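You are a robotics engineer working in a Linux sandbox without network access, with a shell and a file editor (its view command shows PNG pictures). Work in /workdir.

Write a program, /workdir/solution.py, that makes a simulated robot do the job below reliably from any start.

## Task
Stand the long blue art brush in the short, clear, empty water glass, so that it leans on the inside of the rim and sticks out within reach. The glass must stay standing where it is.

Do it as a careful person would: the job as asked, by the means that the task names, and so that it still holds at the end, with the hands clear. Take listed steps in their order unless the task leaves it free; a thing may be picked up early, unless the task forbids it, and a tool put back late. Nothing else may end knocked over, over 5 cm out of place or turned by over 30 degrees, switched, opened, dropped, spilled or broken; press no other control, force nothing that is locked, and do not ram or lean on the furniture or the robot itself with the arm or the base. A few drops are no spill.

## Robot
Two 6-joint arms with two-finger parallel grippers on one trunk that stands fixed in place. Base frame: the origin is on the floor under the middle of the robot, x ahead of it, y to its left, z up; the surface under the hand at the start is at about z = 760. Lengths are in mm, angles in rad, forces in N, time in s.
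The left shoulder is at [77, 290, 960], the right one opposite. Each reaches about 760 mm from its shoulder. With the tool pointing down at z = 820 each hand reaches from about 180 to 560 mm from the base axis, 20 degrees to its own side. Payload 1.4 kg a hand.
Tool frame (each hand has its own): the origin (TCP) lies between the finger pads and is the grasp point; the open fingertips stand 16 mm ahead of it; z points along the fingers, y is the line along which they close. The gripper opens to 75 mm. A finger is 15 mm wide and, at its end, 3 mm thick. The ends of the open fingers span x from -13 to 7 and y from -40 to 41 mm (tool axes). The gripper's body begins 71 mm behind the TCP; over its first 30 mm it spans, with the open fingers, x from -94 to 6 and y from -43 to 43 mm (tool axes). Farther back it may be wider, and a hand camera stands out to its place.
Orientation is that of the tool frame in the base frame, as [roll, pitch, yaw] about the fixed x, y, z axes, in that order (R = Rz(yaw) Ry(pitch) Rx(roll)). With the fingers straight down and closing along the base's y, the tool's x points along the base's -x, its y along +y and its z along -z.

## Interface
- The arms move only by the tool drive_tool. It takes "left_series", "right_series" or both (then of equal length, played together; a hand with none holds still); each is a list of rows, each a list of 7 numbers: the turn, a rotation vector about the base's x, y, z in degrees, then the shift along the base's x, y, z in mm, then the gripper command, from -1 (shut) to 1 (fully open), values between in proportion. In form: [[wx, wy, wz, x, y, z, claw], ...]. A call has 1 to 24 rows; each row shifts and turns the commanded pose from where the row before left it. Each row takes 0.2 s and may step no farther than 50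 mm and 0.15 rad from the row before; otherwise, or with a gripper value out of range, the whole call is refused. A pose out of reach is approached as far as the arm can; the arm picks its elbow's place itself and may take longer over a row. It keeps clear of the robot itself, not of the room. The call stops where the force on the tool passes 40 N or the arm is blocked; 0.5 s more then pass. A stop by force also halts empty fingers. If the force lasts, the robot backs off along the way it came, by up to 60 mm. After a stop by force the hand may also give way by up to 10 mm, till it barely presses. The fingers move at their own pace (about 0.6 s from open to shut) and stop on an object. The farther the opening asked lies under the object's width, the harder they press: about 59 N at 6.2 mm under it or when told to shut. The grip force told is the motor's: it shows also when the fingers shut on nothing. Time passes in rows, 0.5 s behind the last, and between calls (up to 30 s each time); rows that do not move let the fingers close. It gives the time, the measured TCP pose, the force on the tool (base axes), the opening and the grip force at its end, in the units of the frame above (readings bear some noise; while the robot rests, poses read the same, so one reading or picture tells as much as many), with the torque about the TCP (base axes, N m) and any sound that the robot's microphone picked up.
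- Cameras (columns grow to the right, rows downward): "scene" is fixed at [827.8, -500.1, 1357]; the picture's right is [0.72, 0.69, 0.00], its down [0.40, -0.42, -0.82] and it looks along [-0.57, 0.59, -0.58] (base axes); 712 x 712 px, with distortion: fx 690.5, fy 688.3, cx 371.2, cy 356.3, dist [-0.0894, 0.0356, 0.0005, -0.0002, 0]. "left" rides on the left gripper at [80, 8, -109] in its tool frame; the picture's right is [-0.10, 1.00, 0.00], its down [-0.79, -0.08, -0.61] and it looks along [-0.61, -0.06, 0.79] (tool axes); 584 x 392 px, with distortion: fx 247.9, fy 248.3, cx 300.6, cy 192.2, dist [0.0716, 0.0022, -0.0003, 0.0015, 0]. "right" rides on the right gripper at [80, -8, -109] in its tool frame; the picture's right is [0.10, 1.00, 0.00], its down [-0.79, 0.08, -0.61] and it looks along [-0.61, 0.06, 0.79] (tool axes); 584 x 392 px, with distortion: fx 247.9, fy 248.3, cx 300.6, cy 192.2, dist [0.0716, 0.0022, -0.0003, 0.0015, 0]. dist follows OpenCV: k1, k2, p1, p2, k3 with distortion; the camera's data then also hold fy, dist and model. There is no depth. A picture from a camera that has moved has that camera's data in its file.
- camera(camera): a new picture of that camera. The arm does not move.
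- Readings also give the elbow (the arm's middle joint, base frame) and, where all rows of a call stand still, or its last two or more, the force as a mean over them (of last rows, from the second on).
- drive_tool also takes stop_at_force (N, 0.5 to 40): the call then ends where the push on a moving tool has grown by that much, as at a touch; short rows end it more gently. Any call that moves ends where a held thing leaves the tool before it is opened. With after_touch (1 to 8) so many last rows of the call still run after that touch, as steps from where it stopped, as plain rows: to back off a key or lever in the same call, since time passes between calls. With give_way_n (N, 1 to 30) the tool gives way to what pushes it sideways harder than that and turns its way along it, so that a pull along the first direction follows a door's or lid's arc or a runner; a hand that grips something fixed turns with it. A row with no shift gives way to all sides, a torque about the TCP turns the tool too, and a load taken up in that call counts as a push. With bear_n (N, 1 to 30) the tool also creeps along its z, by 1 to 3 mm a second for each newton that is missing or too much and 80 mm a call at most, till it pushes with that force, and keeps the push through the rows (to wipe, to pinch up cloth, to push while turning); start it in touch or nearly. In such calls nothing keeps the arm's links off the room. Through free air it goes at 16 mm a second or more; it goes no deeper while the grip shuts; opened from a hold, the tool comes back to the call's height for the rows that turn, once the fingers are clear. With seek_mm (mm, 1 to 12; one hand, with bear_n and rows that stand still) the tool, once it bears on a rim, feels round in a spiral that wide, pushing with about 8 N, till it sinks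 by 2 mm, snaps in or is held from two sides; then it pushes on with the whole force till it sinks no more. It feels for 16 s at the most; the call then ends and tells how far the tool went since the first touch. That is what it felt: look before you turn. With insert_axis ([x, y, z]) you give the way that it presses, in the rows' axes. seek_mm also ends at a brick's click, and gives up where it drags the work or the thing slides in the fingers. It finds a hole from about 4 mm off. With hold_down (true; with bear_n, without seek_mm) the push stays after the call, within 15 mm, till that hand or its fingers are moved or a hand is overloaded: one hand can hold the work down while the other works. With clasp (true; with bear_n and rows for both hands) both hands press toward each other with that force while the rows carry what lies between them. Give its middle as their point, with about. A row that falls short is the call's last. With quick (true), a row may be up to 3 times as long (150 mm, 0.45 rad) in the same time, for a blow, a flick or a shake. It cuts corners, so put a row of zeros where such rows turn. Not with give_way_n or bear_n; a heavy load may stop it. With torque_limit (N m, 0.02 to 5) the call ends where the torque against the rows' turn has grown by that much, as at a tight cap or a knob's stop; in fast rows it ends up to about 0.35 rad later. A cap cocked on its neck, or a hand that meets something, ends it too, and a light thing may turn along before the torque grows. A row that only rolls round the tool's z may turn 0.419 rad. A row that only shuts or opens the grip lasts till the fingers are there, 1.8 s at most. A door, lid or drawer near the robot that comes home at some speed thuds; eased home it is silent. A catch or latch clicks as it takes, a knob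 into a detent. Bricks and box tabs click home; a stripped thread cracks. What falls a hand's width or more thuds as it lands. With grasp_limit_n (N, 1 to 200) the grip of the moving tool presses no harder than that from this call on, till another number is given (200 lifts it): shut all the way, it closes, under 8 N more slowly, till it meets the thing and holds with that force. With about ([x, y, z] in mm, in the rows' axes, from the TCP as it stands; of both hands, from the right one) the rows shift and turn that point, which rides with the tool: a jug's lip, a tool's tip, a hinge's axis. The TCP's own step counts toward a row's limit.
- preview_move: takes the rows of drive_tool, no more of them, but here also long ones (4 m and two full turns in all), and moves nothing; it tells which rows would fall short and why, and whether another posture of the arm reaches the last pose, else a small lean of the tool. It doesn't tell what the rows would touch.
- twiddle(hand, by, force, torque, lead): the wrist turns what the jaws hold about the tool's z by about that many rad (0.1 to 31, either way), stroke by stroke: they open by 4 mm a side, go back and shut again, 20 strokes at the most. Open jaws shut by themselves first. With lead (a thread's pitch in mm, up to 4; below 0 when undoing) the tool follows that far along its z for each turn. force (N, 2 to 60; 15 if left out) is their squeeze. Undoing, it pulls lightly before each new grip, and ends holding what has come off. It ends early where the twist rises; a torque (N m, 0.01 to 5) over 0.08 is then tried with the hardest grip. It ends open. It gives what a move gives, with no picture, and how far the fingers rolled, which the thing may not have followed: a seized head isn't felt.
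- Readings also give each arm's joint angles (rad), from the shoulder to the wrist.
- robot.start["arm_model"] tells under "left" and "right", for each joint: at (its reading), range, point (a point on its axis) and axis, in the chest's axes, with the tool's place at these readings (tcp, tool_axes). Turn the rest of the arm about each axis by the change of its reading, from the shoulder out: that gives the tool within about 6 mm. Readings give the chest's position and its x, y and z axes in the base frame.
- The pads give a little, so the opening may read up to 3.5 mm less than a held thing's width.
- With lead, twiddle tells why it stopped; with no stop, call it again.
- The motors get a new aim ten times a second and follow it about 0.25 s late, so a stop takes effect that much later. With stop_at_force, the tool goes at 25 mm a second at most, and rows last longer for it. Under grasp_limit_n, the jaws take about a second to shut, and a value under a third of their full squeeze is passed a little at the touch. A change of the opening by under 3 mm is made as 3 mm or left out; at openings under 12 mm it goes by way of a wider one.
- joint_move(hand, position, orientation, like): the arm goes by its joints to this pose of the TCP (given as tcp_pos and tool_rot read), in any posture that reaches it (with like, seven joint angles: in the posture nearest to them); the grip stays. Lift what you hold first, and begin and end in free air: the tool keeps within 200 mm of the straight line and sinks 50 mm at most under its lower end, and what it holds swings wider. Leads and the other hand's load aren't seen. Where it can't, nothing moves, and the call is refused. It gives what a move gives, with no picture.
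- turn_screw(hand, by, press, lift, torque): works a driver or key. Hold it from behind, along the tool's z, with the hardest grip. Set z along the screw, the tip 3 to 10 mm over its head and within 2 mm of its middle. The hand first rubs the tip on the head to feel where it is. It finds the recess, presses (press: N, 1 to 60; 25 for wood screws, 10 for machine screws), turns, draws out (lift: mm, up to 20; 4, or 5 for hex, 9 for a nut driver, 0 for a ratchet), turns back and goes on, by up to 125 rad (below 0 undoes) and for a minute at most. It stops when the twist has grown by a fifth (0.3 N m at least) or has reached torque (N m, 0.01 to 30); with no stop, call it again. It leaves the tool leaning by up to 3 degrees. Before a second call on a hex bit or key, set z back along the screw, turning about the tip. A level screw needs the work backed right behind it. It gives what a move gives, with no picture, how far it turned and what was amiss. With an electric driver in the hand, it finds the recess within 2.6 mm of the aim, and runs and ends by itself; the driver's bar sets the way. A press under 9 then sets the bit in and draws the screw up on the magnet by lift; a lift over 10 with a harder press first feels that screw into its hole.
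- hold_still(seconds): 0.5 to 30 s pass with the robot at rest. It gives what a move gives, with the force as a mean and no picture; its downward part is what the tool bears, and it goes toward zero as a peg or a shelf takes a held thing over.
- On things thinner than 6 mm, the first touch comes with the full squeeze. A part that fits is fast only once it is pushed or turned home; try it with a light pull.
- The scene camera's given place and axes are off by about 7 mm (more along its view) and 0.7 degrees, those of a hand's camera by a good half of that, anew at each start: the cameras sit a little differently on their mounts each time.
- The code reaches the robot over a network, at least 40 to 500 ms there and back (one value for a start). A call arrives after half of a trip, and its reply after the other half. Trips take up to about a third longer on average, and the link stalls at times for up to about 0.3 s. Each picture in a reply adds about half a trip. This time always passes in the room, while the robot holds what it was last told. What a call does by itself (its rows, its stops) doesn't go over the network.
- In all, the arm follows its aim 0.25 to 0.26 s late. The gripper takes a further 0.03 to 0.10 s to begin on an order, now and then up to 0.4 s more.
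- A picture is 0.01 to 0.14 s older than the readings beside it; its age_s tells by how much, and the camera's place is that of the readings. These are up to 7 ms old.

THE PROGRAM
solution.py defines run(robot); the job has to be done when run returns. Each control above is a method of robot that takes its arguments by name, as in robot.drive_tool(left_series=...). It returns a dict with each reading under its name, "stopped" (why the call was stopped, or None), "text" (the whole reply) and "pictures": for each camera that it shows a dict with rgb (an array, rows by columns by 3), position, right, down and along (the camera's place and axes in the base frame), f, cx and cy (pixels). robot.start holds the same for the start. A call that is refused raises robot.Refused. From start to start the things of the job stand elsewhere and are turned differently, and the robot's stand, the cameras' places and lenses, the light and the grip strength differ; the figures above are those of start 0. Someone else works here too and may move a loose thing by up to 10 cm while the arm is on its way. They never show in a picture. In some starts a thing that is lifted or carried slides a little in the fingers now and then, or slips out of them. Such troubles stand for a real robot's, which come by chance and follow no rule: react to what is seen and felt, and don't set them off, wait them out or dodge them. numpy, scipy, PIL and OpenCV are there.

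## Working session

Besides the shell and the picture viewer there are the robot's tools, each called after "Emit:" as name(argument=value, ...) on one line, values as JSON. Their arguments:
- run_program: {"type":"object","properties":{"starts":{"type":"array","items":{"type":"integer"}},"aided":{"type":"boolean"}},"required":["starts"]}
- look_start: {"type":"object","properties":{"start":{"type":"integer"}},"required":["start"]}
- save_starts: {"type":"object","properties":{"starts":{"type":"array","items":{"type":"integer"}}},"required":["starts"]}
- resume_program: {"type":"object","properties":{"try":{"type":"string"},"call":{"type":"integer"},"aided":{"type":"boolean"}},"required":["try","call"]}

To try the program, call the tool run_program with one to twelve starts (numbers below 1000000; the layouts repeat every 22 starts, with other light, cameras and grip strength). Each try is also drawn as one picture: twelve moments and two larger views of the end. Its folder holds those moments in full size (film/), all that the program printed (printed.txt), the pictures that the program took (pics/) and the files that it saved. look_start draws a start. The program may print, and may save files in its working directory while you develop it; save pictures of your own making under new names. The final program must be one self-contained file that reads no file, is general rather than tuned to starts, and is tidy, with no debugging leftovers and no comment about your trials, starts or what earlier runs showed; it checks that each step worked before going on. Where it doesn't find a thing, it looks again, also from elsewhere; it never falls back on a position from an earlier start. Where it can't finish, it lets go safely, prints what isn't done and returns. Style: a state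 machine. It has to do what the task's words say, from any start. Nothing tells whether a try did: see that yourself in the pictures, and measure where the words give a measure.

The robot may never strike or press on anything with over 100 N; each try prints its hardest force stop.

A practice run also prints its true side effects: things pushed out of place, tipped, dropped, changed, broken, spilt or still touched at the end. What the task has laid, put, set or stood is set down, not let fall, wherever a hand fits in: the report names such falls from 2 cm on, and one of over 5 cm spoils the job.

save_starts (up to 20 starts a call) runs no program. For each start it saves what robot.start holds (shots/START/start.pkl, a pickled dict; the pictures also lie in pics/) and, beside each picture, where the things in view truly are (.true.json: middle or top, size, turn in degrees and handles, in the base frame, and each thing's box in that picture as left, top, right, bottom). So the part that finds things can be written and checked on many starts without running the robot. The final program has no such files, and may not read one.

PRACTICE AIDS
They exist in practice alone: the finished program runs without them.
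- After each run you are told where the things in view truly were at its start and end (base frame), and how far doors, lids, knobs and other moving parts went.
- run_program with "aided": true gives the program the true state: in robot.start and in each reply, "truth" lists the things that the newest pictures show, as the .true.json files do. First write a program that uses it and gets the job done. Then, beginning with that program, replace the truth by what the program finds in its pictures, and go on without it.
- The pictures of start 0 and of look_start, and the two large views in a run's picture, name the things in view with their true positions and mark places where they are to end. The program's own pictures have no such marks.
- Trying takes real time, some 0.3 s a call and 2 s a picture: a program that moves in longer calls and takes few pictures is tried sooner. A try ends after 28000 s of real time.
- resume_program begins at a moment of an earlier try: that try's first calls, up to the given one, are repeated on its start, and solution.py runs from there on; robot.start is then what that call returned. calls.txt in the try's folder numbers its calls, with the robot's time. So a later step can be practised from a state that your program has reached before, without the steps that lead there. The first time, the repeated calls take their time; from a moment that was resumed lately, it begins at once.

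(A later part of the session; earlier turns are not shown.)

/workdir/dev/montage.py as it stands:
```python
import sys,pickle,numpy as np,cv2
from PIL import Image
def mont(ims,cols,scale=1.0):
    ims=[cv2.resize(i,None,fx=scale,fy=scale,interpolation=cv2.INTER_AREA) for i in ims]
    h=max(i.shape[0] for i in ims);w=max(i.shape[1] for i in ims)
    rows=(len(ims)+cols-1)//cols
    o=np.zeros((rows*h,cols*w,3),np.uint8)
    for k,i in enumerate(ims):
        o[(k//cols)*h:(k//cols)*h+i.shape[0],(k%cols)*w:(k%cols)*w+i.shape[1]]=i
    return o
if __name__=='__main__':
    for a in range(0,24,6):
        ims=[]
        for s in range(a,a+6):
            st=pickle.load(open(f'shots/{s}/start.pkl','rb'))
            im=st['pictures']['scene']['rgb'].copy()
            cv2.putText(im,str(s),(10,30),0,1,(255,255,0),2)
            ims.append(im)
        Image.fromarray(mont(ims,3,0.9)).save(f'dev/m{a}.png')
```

View /workdir/dev/m0.png

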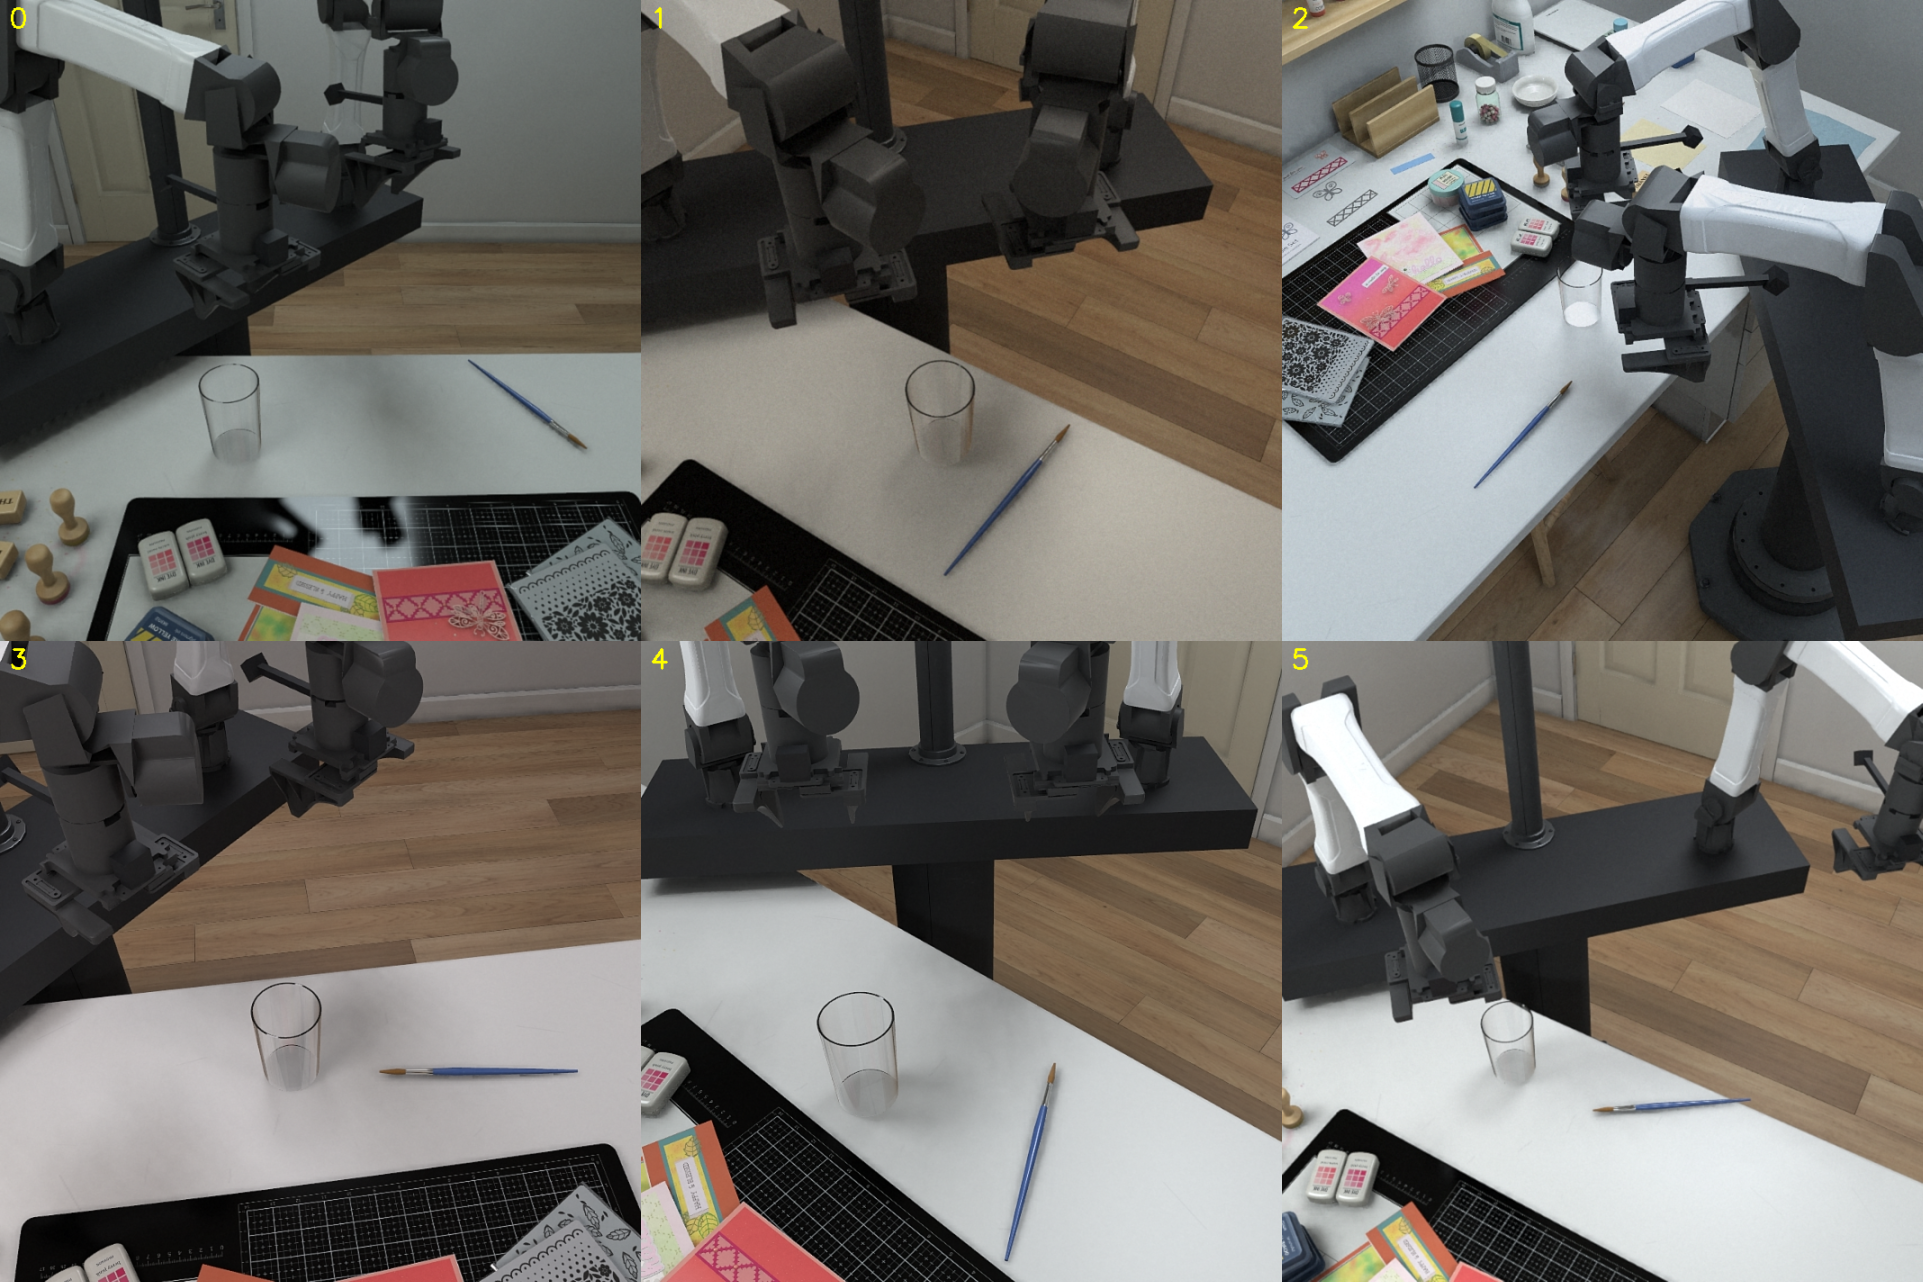

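View /workdir/dev/m6.png

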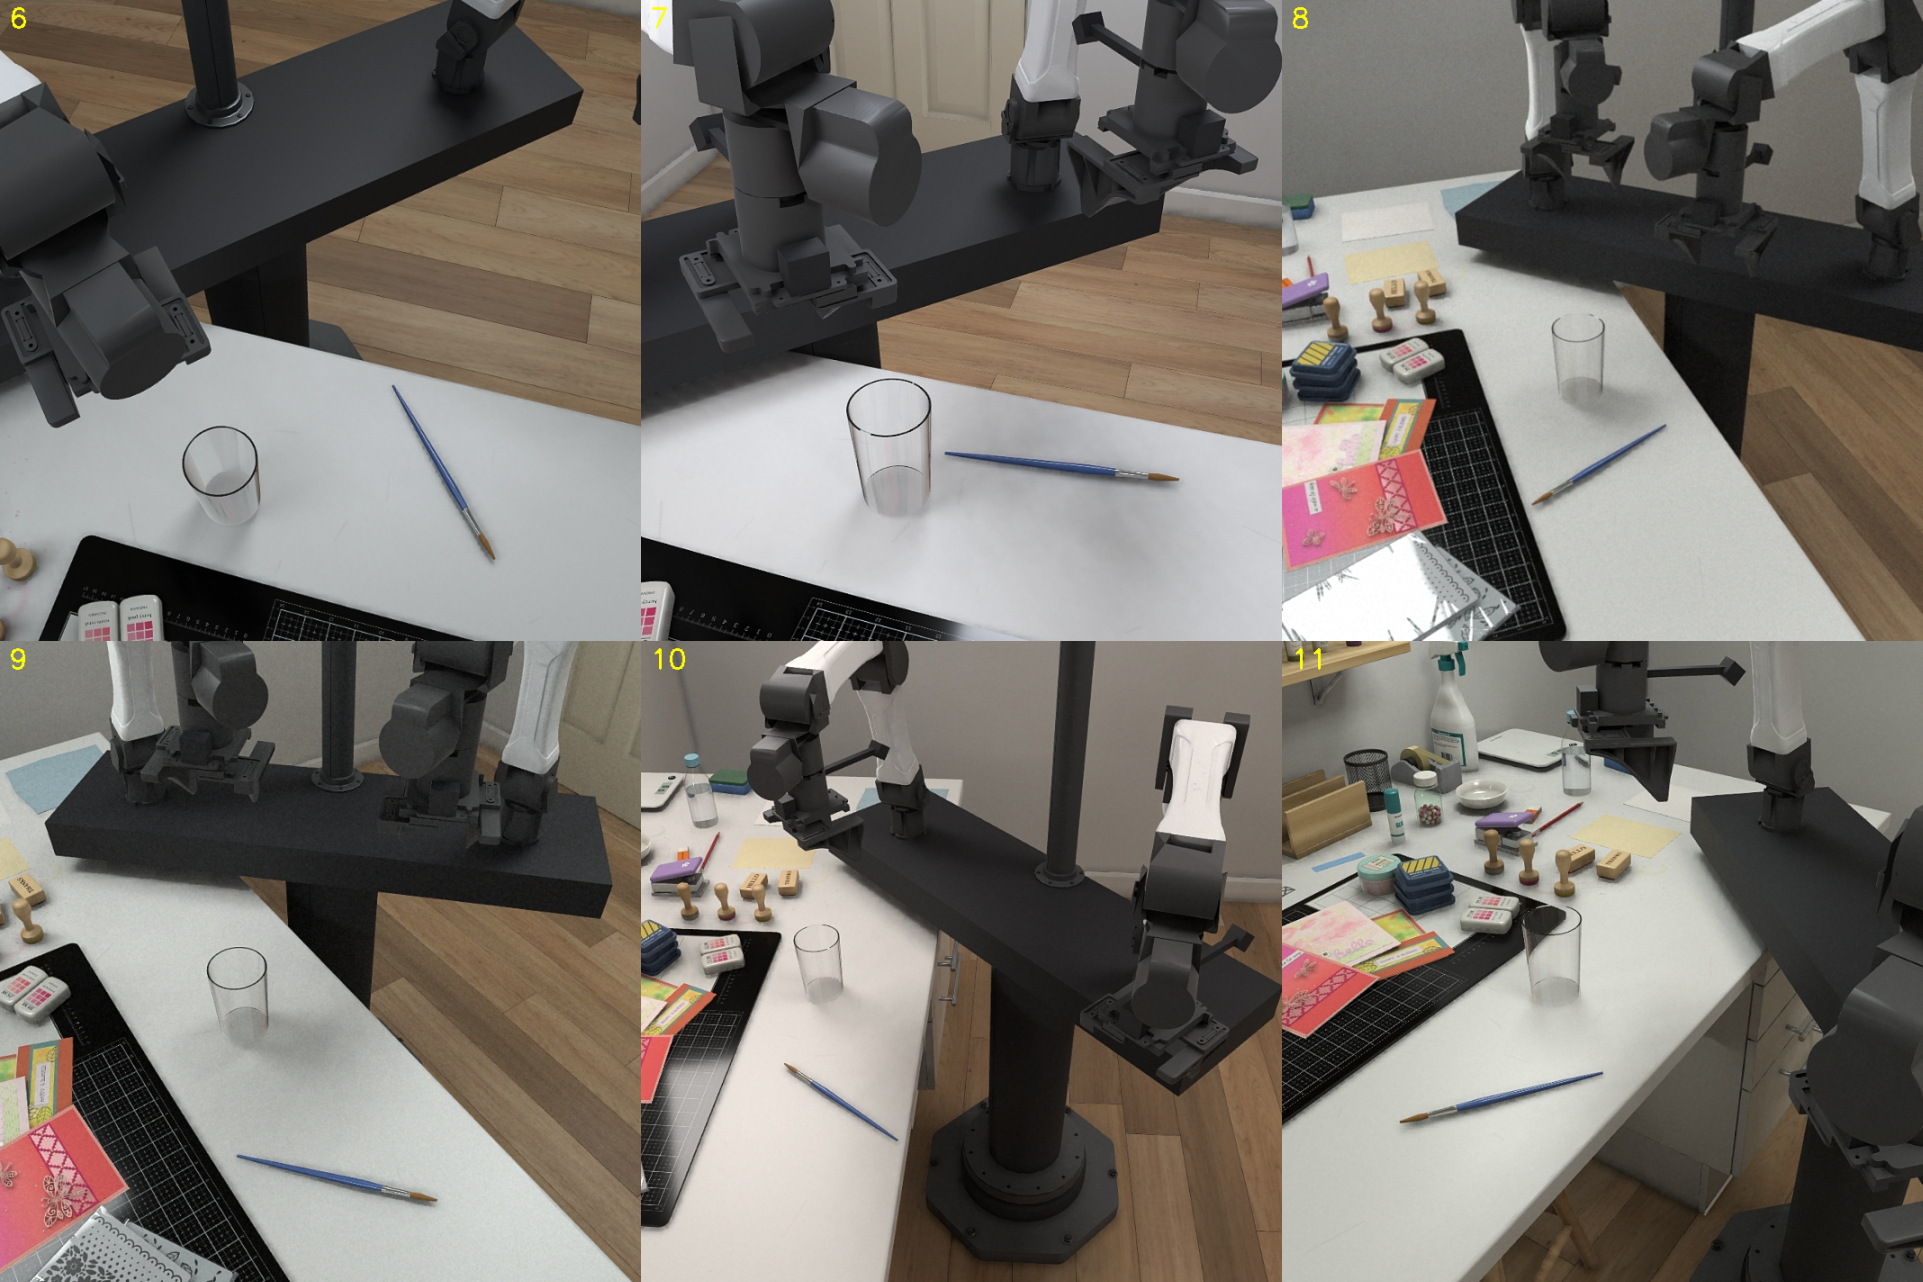

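View /workdir/dev/m12.png

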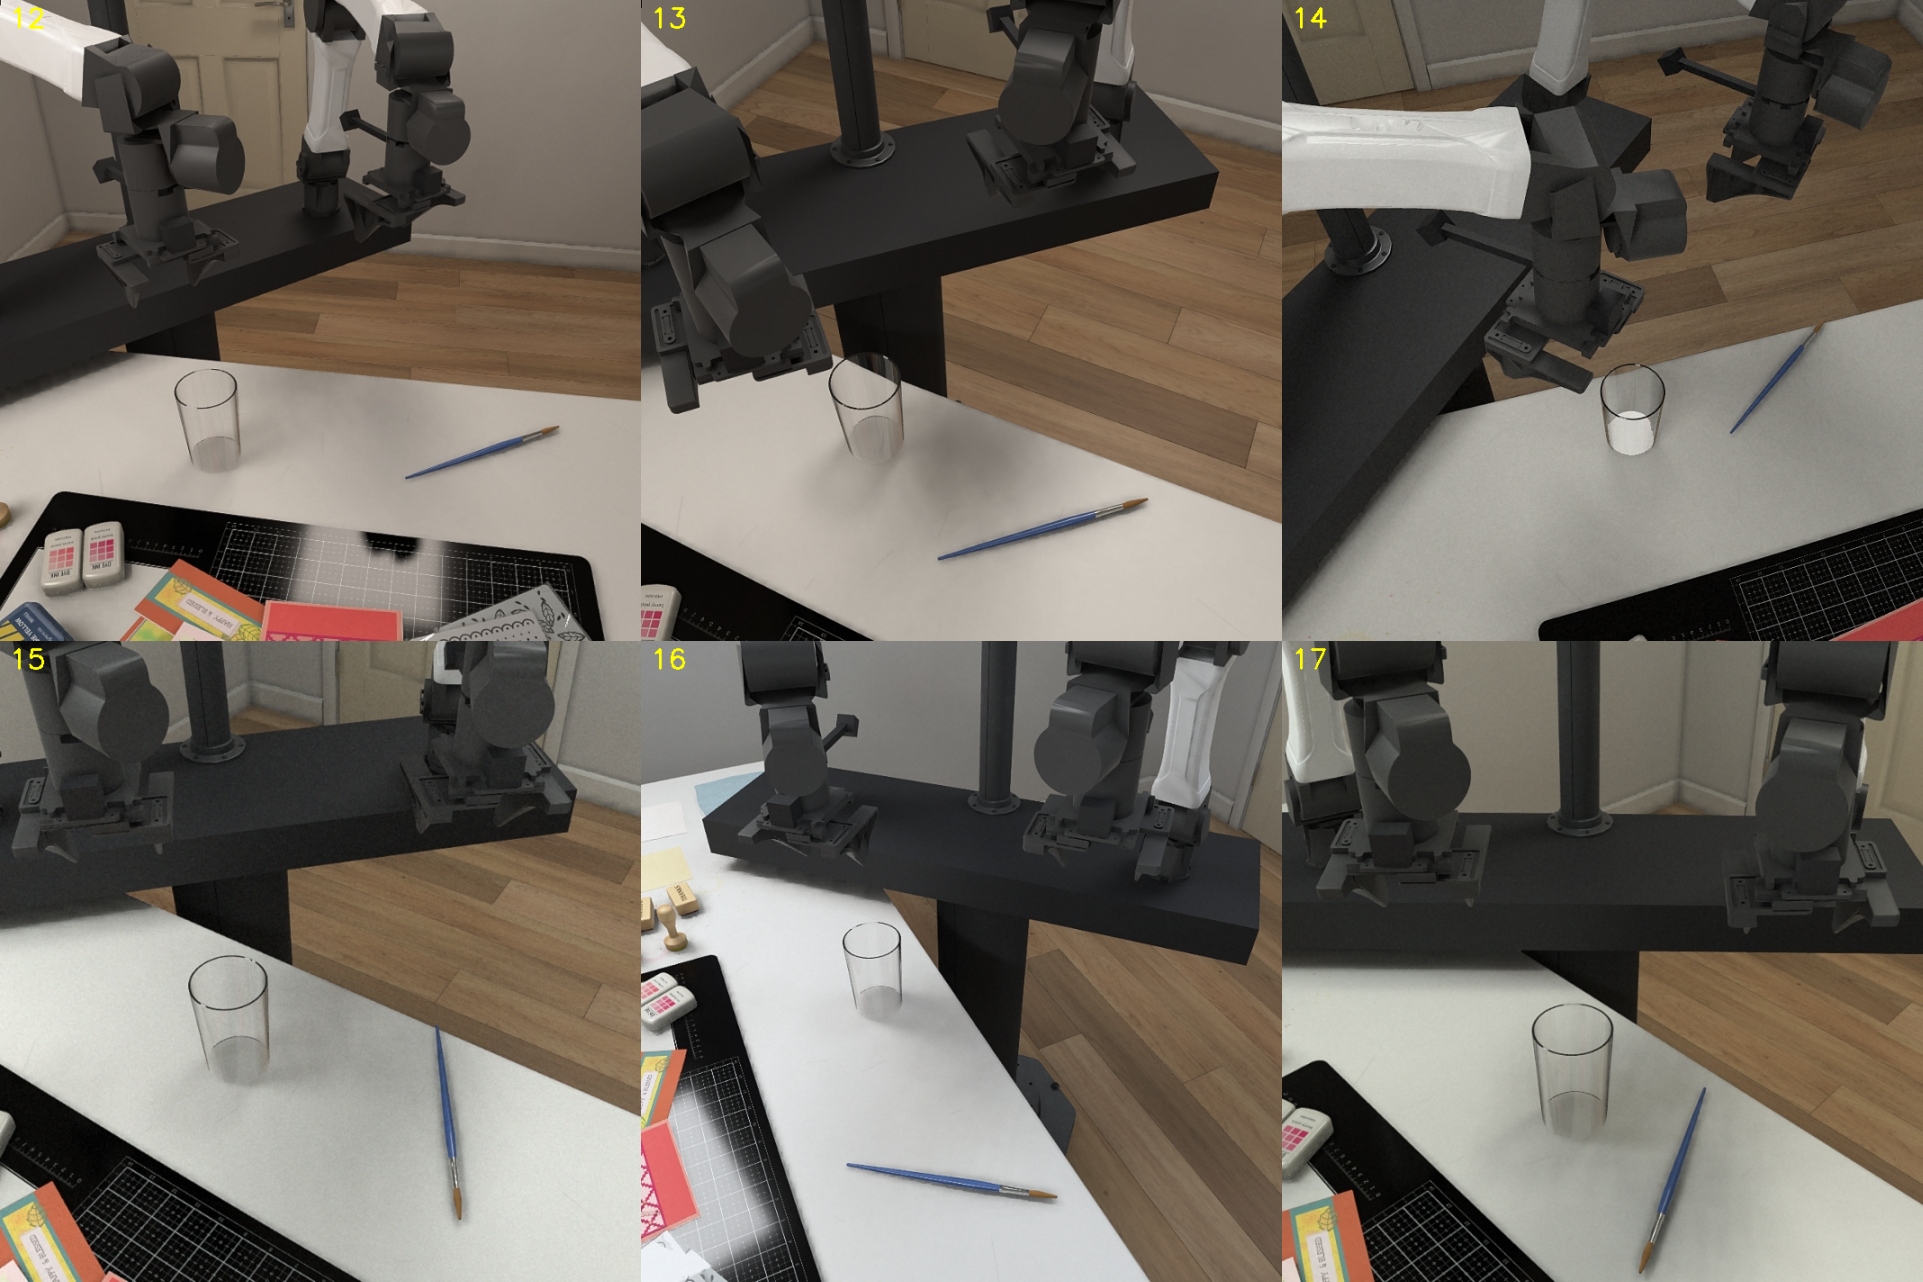

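View /workdir/dev/m18.png

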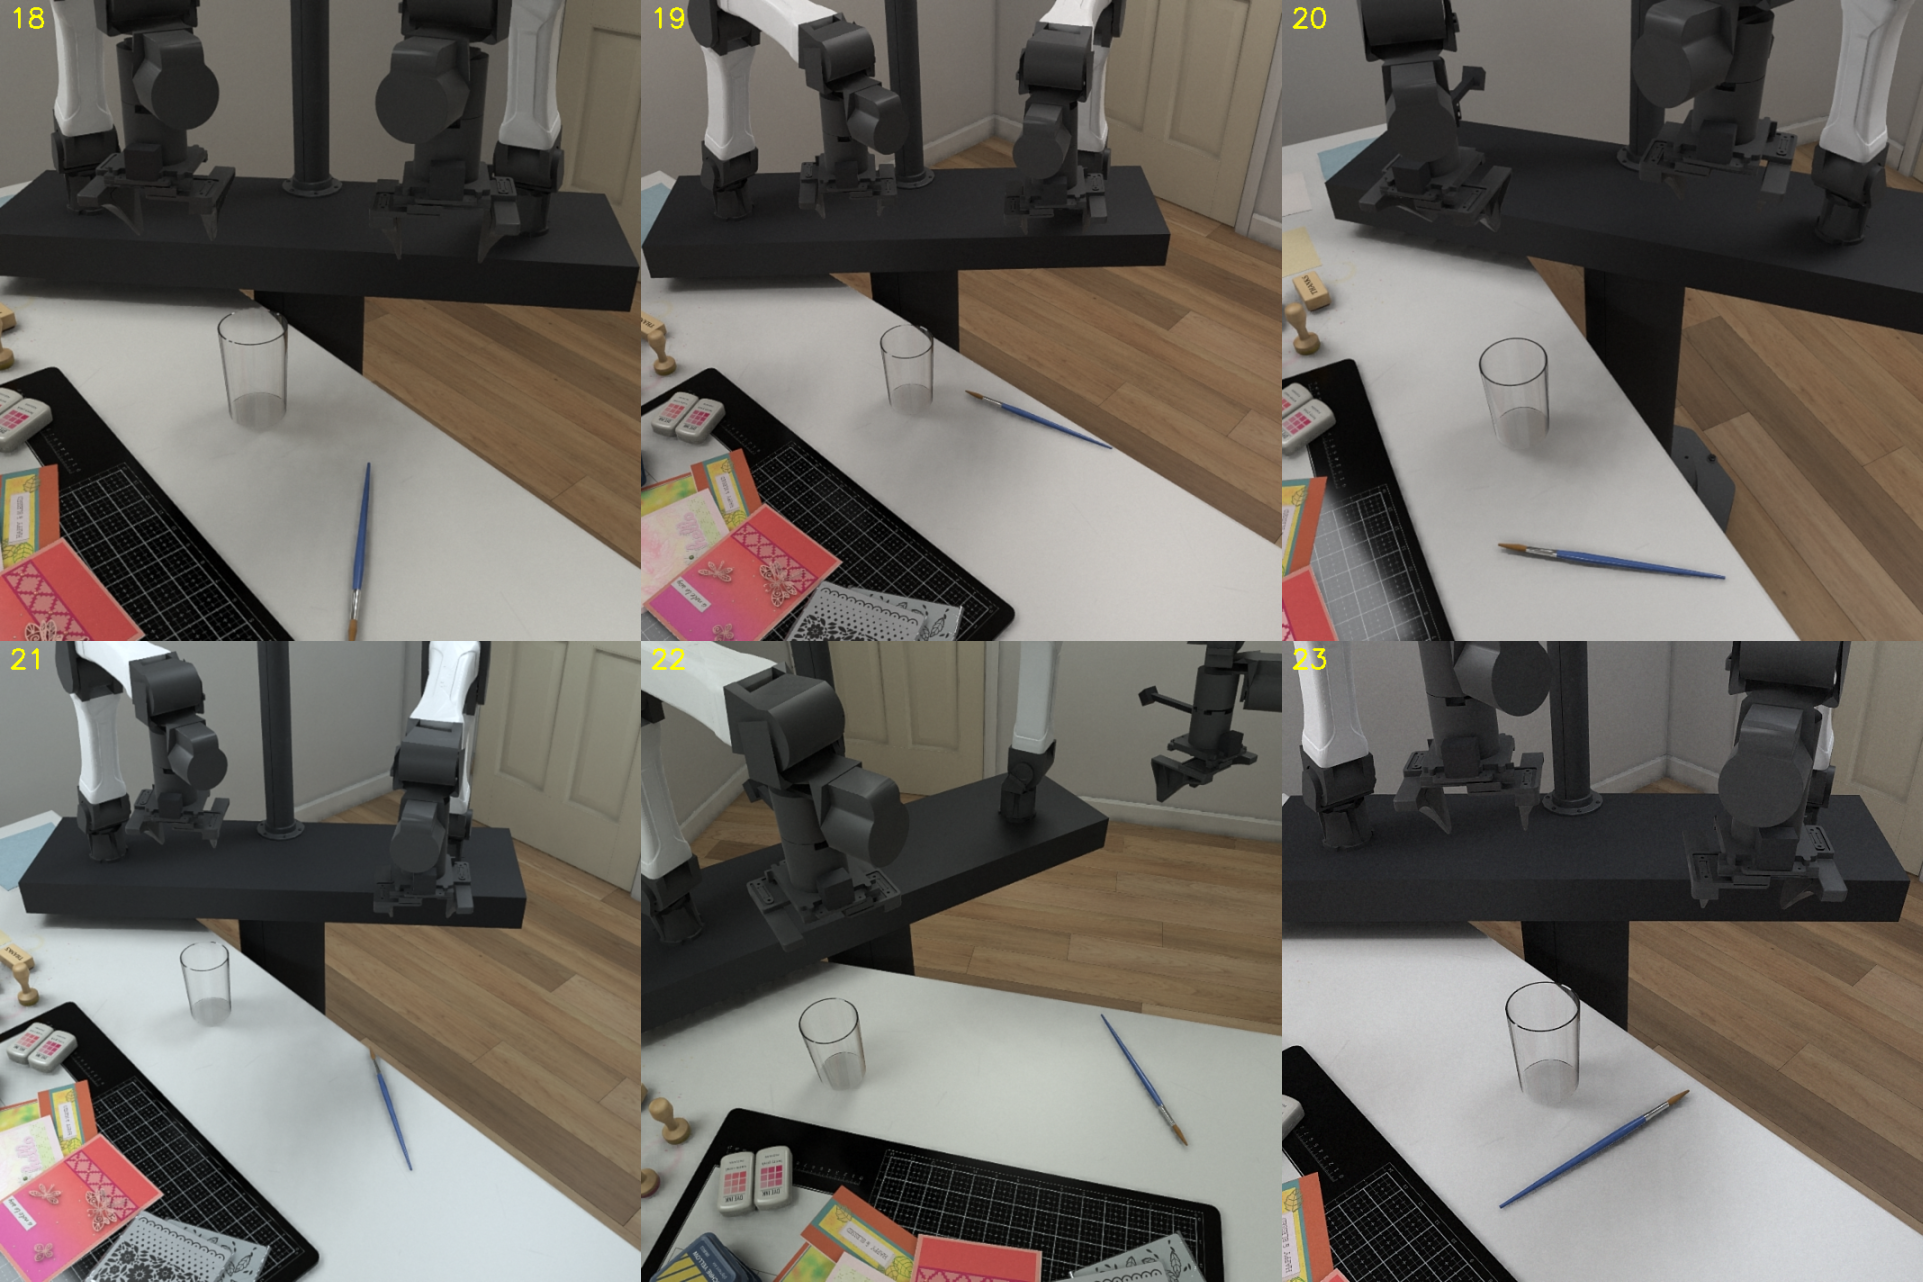

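```bash
cd /workdir && cat > dev/kin0.py <<'E'
import pickle,numpy as np
from scipy.spatial.transform import Rotation as Rot
np.set_printoptions(precision=3,suppress=True,linewidth=150)
for s in (0,5):
  st=pickle.load(open(f'shots/{s}/start.pkl','rb'))
  for h in ('left','right'):
    m=st['arm_model'][h]
    P=np.array(m['point']);A=np.array(m['axis']);at=np.array(m['at'])
    def fk(q):
        R=np.eye(3);t=np.zeros(3);pts=[];ax=[]
        for i in range(7):
            pts.append(R@P[i]+t);ax.append(R@A[i])
            if i==2: continue
            Ri=Rot.from_rotvec(A[i]/np.linalg.norm(A[i])*(q[i]-at[i])).as_matrix()
            t=R@(P[i]-Ri@P[i])+t;R=R@Ri
        return np.array(pts),np.array(ax),R@np.array(m['tcp'])+t,R@np.array(m['tool_axes']).T
    p,a,t,R=fk([0,0,0,np.pi/2,0,np.pi/2,0])
    print(s,h);print(np.c_[p,a]);print(t);print(R)
E
python3 dev/kin0.py
python3 - <<'E'
import pickle,cv2,numpy as np
from PIL import Image
import sys; sys.path.insert(0,'/workdir/dev')
from montage import mont
def g(s,c,box,k):
    im=pickle.load(open(f'/workdir/shots/{s}/start.pkl','rb'))['pictures'][c]['rgb']
    x0,y0,x1,y1=box
    im=(255*(im[y0:y1,x0:x1]/255.)**0.6).astype(np.uint8)
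    return cv2.resize(im,None,fx=k,fy=k,interpolation=cv2.INTER_CUBIC)
Image.fromarray(mont([g(11,'scene',(270,0,530,200),3),g(23,'scene',(100,20,360,220),3),g(22,'scene',(520,0,712,200),3),g(7,'scene',(440,60,700,260),3)],2)).save('/workdir/dev/a.png')
E
```

```text
0 left
[[ 60.    300.    -40.9     0.      0.     -1.   ]
 [ 79.97  299.952   0.      0.      1.      0.   ]
 [ 79.97  299.952   0.      0.      0.      0.   ]
 [ 79.993 299.96  264.025   0.      1.      0.   ]
 [325.071 299.942 323.945   0.      1.      0.   ]
 [399.051 300.013 363.365   0.     -0.      1.   ]
 [434.376 299.92  323.888  -1.      0.      0.   ]]
[565.329 299.908 279.912]
[[-0.  0.  1.]
 [ 0.  1. -0.]
 [-1. -0. -0.]]
0 right
[[  60.    -300.     -40.9      0.       0.       1.   ]
 [  80.008 -299.941    0.       0.       1.       0.   ]
 [  80.008 -299.941    0.       0.       0.       0.   ]
 [  79.956 -299.97   263.977    0.       1.       0.   ]
 [ 324.975 -300.033  323.966    0.       1.      -0.   ]
 [ 398.974 -300.052  363.467    0.       0.      -1.   ]
 [ 434.279 -299.998  323.959    1.      -0.       0.   ]]
[ 565.215 -299.981  280.053]
[[ 0.  0.  1.]
 [ 0.  1. -0.]
 [-1.  0.  0.]]
5 left
[[ 60.    300.    -40.9     0.      0.     -1.   ]
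 [ 79.946 299.962   0.      0.      1.      0.   ]
 [ 79.946 299.962   0.      0.      0.      0.   ]
 [ 80.008 300.004 263.975   0.      1.      0.   ]
 [324.973 299.95  324.021   0.      1.      0.   ]
 [398.98  299.971 363.521  -0.      0.      1.   ]
 [434.277 300.015 324.004  -1.      0.     -0.   ]]
[565.308 299.968 280.062]
[[ 0.  0.  1.]
 [-0.  1. -0.]
 [-1. -0.  0.]]
5 right
[[  60.    -300.     -40.9      0.       0.       1.   ]
 [  79.986 -299.952    0.      -0.       1.       0.   ]
 [  79.986 -299.952    0.       0.       0.       0.   ]
 [  79.978 -299.946  263.977   -0.       1.      -0.   ]
 [ 324.986 -299.926  324.034   -0.       1.      -0.   ]
 [ 399.01  -299.949  363.58    -0.      -0.      -1.   ]
 [ 434.287 -299.991  323.994    1.       0.      -0.   ]]
[ 565.276 -300.008  280.047]
[[-0. -0.  1.]
 [ 0.  1.  0.]
 [-1.  0. -0.]]
```

View /workdir/dev/a.png

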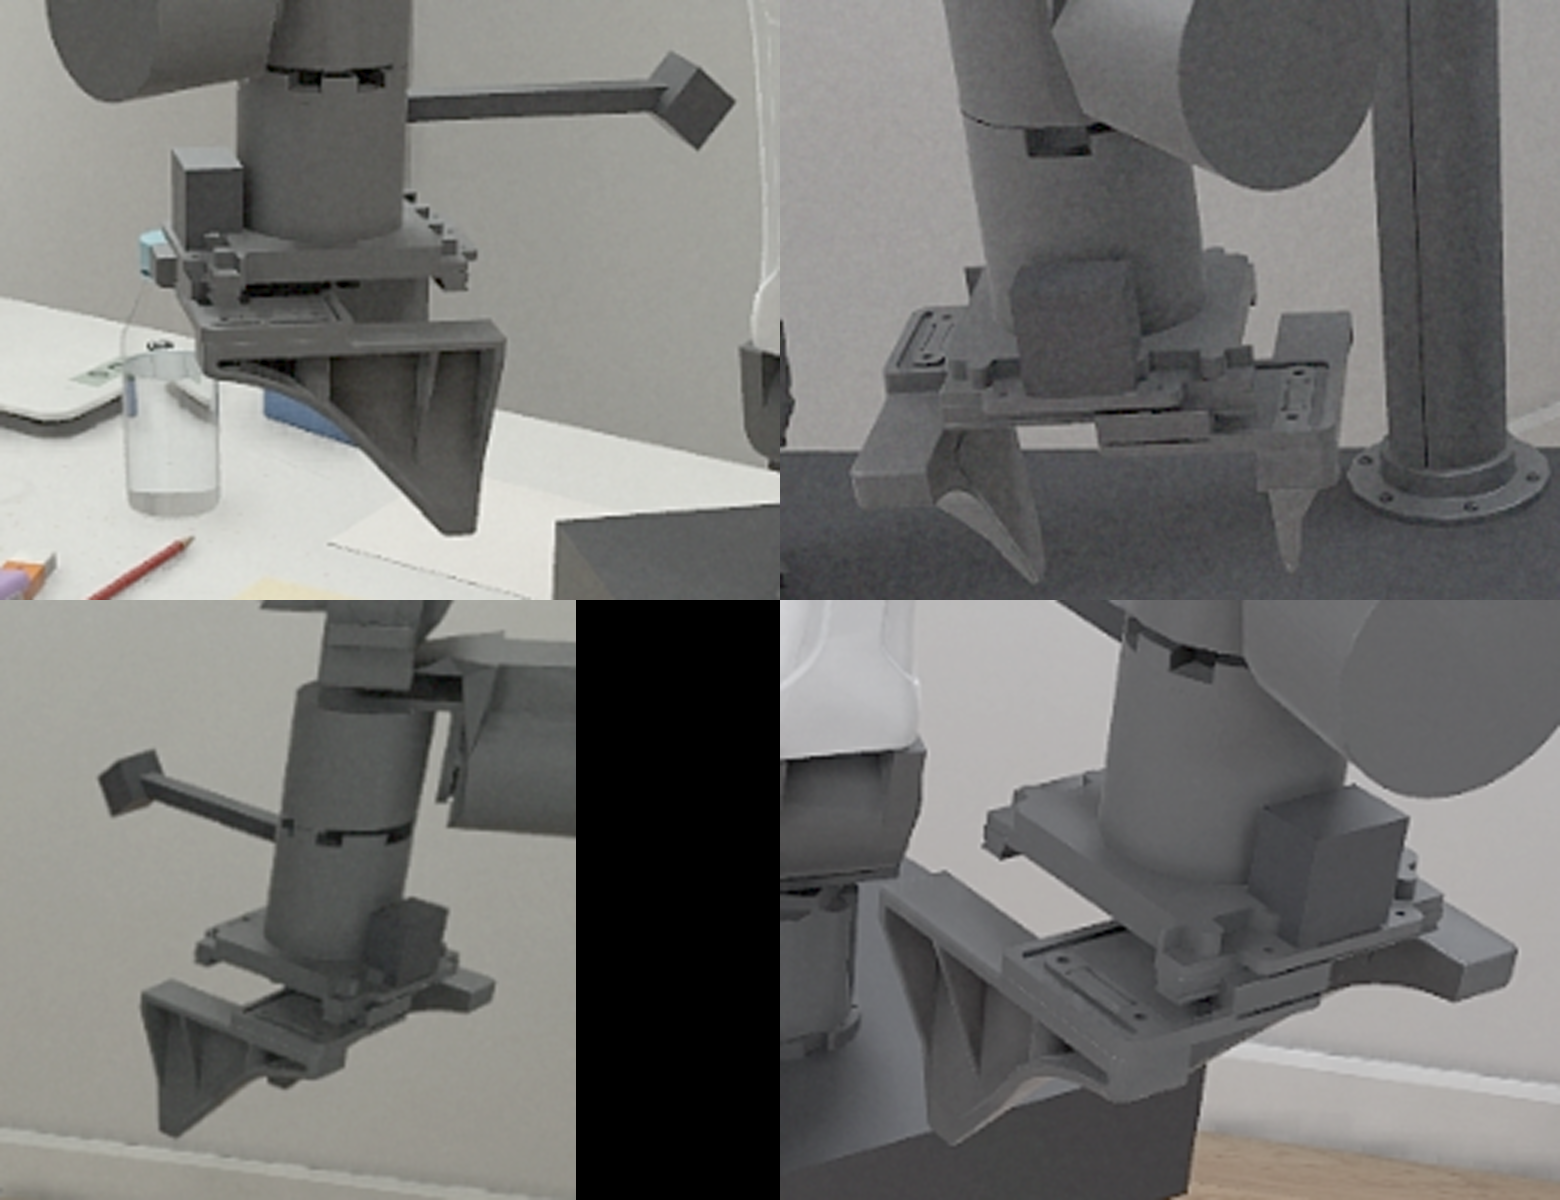

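```bash
cd /workdir && cat > dev/kin.py <<'E'
import pickle,json,numpy as np
from scipy.spatial.transform import Rotation as Rot
LO=np.array([-2.58309,-1.53589,0.03491,-1.53589,0.03491,-2.05949]);HI=np.array([3.01942,2.05949,3.05433,1.53589,3.10669,2.05949])
def ik(hand,p,R):
    s=1 if hand=='left' else -1
    p=np.atleast_2d(p);R=R.reshape(-1,3,3)
    x,z=R[:,:,0],R[:,:,2]
    w=p-44*x-166.3*z-np.array([60,300*s,960])
    az=np.arctan2(w[:,1],w[:,0]);r=np.hypot(w[:,0],w[:,1])
    er=np.stack([np.cos(az),np.sin(az),0*az],1);n=np.stack([-np.sin(az),np.cos(az),0*az],1)
    zr=(z*er).sum(1);zn=(z*n).sum(1)
    pitch=np.arctan2(-z[:,2],zr); pitch=np.where(pitch<-np.pi/2,pitch+2*np.pi,pitch)
    yaw=np.arcsin(np.clip(zn,-1,1))
    a=r-20-74*np.cos(pitch);b=w[:,2]+74*np.sin(pitch)
    d=np.hypot(a,b);L1,L2=264,np.hypot(245,60)
    c1=np.clip((L1**2+d**2-L2**2)/(2*L1*d),-1,1);c2=np.clip((L1**2+L2**2-d**2)/(2*L1*L2),-1,1)
    q1=np.pi/2-np.arctan2(b,a)-np.arccos(c1)
    q3=np.pi-np.arccos(c2)+np.arctan2(60,245)
    q4=pitch-(q1+q3-np.pi/2)
    up=er*np.sin(pitch)[:,None]+np.array([0,0,1.])*np.cos(pitch)[:,None]
    x0=-up;y0=np.cross(z,x0)
    roll=np.arctan2((x*y0).sum(1),(x*x0).sum(1))
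    q=np.stack([-s*az,q1,q3,q4,np.pi/2+s*yaw,-s*roll],1)
    return q,L1+L2-d
def truth(s):
    T={}
    for c in ['scene','left','right']:
        for t in json.load(open(f'/workdir/shots/{s}/pics/000_{c}.true.json'))['things']: T[t['name']]=t
    return T
def load(s): return pickle.load(open(f'/workdir/shots/{s}/start.pkl','rb'))
if __name__=='__main__':
    np.set_printoptions(precision=2,suppress=True,linewidth=170)
    st=load(0)
    for h in('left','right'):
        print(ik(h,np.array(st[h+'_tcp_pos'])-0,Rot.from_euler('xyz',st[h+'_tool_rot']).as_matrix()),st[h+'_joint angles'])
    for s in range(22):
        T=truth(s);b=T['art brush'];c=np.array(b['centre']);y=np.radians(b['yaw']);u=np.array([np.cos(y),np.sin(y),0])
        out=f'{s:2d} '
        for down in('handle','bristle'):
          for case in 'BA':
            d=-u if down=='handle' else u
            g=c+d*(112.5-140)
            mx=d if case=='B' else -d
            res=[]
            for beta in (-15,0,15,30,40):
                for al in sorted(range(-40,41,2),key=abs):
                    R=np.stack([-mx,np.cross([0,0,-1],-mx),[0,0,-1]],1)
                    R=Rot.from_rotvec(mx*np.radians(al)).as_matrix()@R@Rot.from_euler('y',-beta,degrees=True).as_matrix()
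                    p=g-R[:,2]*12
                    q,m=ik('left',p,R)
                    mm=np.minimum(q-LO,HI-q).min()
                    if m[0]>12 and mm>0.1: res.append('%3d'%abs(al));break
                else: res.append('  -')
            out+=f' | {down[0]}{case} '+''.join(res)
        print(out)
E
python3 dev/kin.py
```

```text
(array([[0.51, 0.22, 1.47, 1.45, 1.58, 0.51]]), array([95.03])) [0.511, 0.223, 0.0, 1.475, 1.452, 1.58, 0.506]
(array([[0.5 , 0.21, 1.67, 1.25, 1.57, 0.5 ]]), array([126.81])) [0.503, 0.206, 0.0, 1.674, 1.255, 1.566, 0.503]
 0  | hB   -  -  -  -  - | hA   -  -  -  0  0 | bB   -  -  0  0  0 | bA   -  -  -  -  -
 1  | hB   -  0  0  0  0 | hA   -  -  -  -  - | bB   -  -  -  -  - | bA   -  -  0  0  0
 2  | hB  10  4  0  0  0 | hA   0  0  4  -  - | bB   0  2  8  -  - | bA  18 10  4  0  0
 3  | hB   - 24 12  4  0 | hA   -  -  -  -  - | bB   -  -  -  -  - | bA   - 38 22 10  4
 4  | hB   -  -  -  0  0 | hA   -  -  -  -  - | bB   -  -  -  -  - | bA   -  -  -  -  0
 5  | hB   0  0  0  -  - | hA   2  0  0  0  0 | bB   0  0  0  0  0 | bA   0  0  0  0  -
 6  | hB   -  -  -  -  - | hA   - 36  2  0  0 | bB   -  6  0  0  0 | bA   -  -  -  -  -
 7  | hB   0  0  0  8  - | hA   0  0  0  0  0 | bB   0  0  0  0  0 | bA   0  0  0  0  4
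 8  | hB   -  -  -  -  - | hA   -  -  -  0  0 | bB   -  -  0  0  0 | bA   -  -  -  -  -
 9  | hB  26 18 14 12 12 | hA  14 14 18 22  - | bB  14 16 22  -  - | bA  34 24 18 14 12
10  | hB   -  -  -  -  - | hA  20  4  0  0  0 | bB   6  0  0  0  0 | bA   6  -  -  -  -
11  | hB   -  -  -  -  - | hA   - 22  0  0  0 | bB  32  0  0  0  0 | bA   -  -  -  -  -
12  | hB  12 12 12 14 18 | hA  16 12 12 12 14 | bB  14 12 12 14 16 | bA  16 12 10 12 14
13  | hB  14  4  0  0  0 | hA   0  0  -  -  - | bB   0  -  -  -  - | bA  26 12  2  0  0
14  | hB   0  0  0  0  0 | hA   0  0  0  0  0 | bB   0  0  0  0  - | bA   0  0  0  0  0
15  | hB   -  -  -  -  - | hA   -  -  0  0  0 | bB   -  0  0  0  0 | bA   -  -  -  -  -
16  | hB  20 10  2  0  0 | hA   0  2  -  -  - | bB   0  -  -  -  - | bA  30 18  8  2  0
17  | hB   -  -  -  -  - | hA   -  4  0  0  0 | bB   -  0  0  0  0 | bA   -  -  -  -  -
18  | hB   -  -  -  -  - | hA   -  - 10  0  0 | bB   - 18  0  0  0 | bA   -  -  -  -  -
19  | hB   0  0  0  0  0 | hA   0  0  0  0  - | bB   0  0  0  -  - | bA   0  0  0  0  0
20  | hB   0  -  -  -  - | hA  26 12  4  0  0 | bB  14  4  0  0  0 | bA   0  0  -  -  -
21  | hB   -  0  0  0  0 | hA   -  -  -  -  - | bB   -  -  -  -  - | bA   - 28  0  0  0
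```

```bash
cd /workdir && cat > solution.py <<'E'
import numpy as np, pickle
from scipy.spatial.transform import Rotation as Rot
np.set_printoptions(precision=1,suppress=True,linewidth=170)
LOG=[]
def pose(r,h): return np.array(r[h+'_tcp_pos']),Rot.from_euler('xyz',r[h+'_tool_rot']).as_matrix()
def run(robot):
    print([a for a in dir(robot) if not a.startswith('_')])
    st=robot.start
    T={t['name']:t for t in st['truth']}
    cmd={h:pose(st,h) for h in('left','right')}
    def show(tag,r,h='left'):
        p,R=pose(r,h)
        print(tag,'t',r['clock'],'p',p,'err',p-cmd[h][0],'rot',np.degrees(Rot.from_matrix(R@cmd[h][1].T).as_rotvec()),'F',r[h+'_wrist_force'],'w',r[h+'_gripper_width'],r[h+'_gripper_force'],r['stopped'],list(r.get('pictures',{})))
        LOG.append((tag,r))
    def go(tag,p,R,claw,h='left',step=30,hold=0,**kw):
        p0,R0=cmd[h];w=Rot.from_matrix(R@R0.T).as_rotvec()
        n=int(max(1,np.ceil(np.linalg.norm(p-p0)/step),np.ceil(np.linalg.norm(w)/0.12)))
        rows=[[*map(float,np.degrees(w)/n),*map(float,(p-p0)/n),claw]]*n+[[0,0,0,0,0,0,claw]]*hold
        r=robot.drive_tool(**{h+'_series':rows},**kw);cmd[h]=(p,R);show(tag,r,h);return r
    r=go('zero',*cmd['left'],1);print(r['text']);print(r.keys())
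    go('zero',*cmd['left'],1)
    b=T['art brush'];c=np.array(b['centre']);y=np.radians(b['yaw']);u=np.array([np.cos(y),np.sin(y),0])
    d=u if u@(c-[60,300,0])>0 else -u
    g=c-d*27
    R=np.stack([-d,np.cross([0,0,-1],-d),[0,0,-1]],1)@Rot.from_euler('y',-30,degrees=True).as_matrix()
    p=g-R[:,2]*12
    r=robot.preview_move(left_series=[[0,0,0,100,0,0,1],[0,0,0,500,0,0,1]]);print(r)
    go('over',p+[0,0,150],R,1)
    go('h80',p+[0,0,80],R,1)
    go('zero',*cmd['left'],1)
    show('still',robot.hold_still(seconds=1))
    go('h40',p+[0,0,40],R,0)
    for k in range(3): go('y+2',cmd['left'][0]+[0,2,0],R,0)
    for k in range(3): go('y-2',cmd['left'][0]+[0,-2,0],R,0)
    go('h20',p+[0,0,20],R,-0.2)
    for k in range(9): go('down',cmd['left'][0]+[0,0,-4],R,-0.2,hold=2)
    go('shut',*cmd['left'],-1,hold=3)
    go('up',p+[0,0,40],R,-1)
    go('up',p+[0,0,120],R,-1)
    r=robot.camera(camera='scene');print(r.keys(),r['text']);LOG.append(('cam',r))
    pickle.dump(LOG,open('log.pkl','wb'))
E
```

```text
(no output)
```

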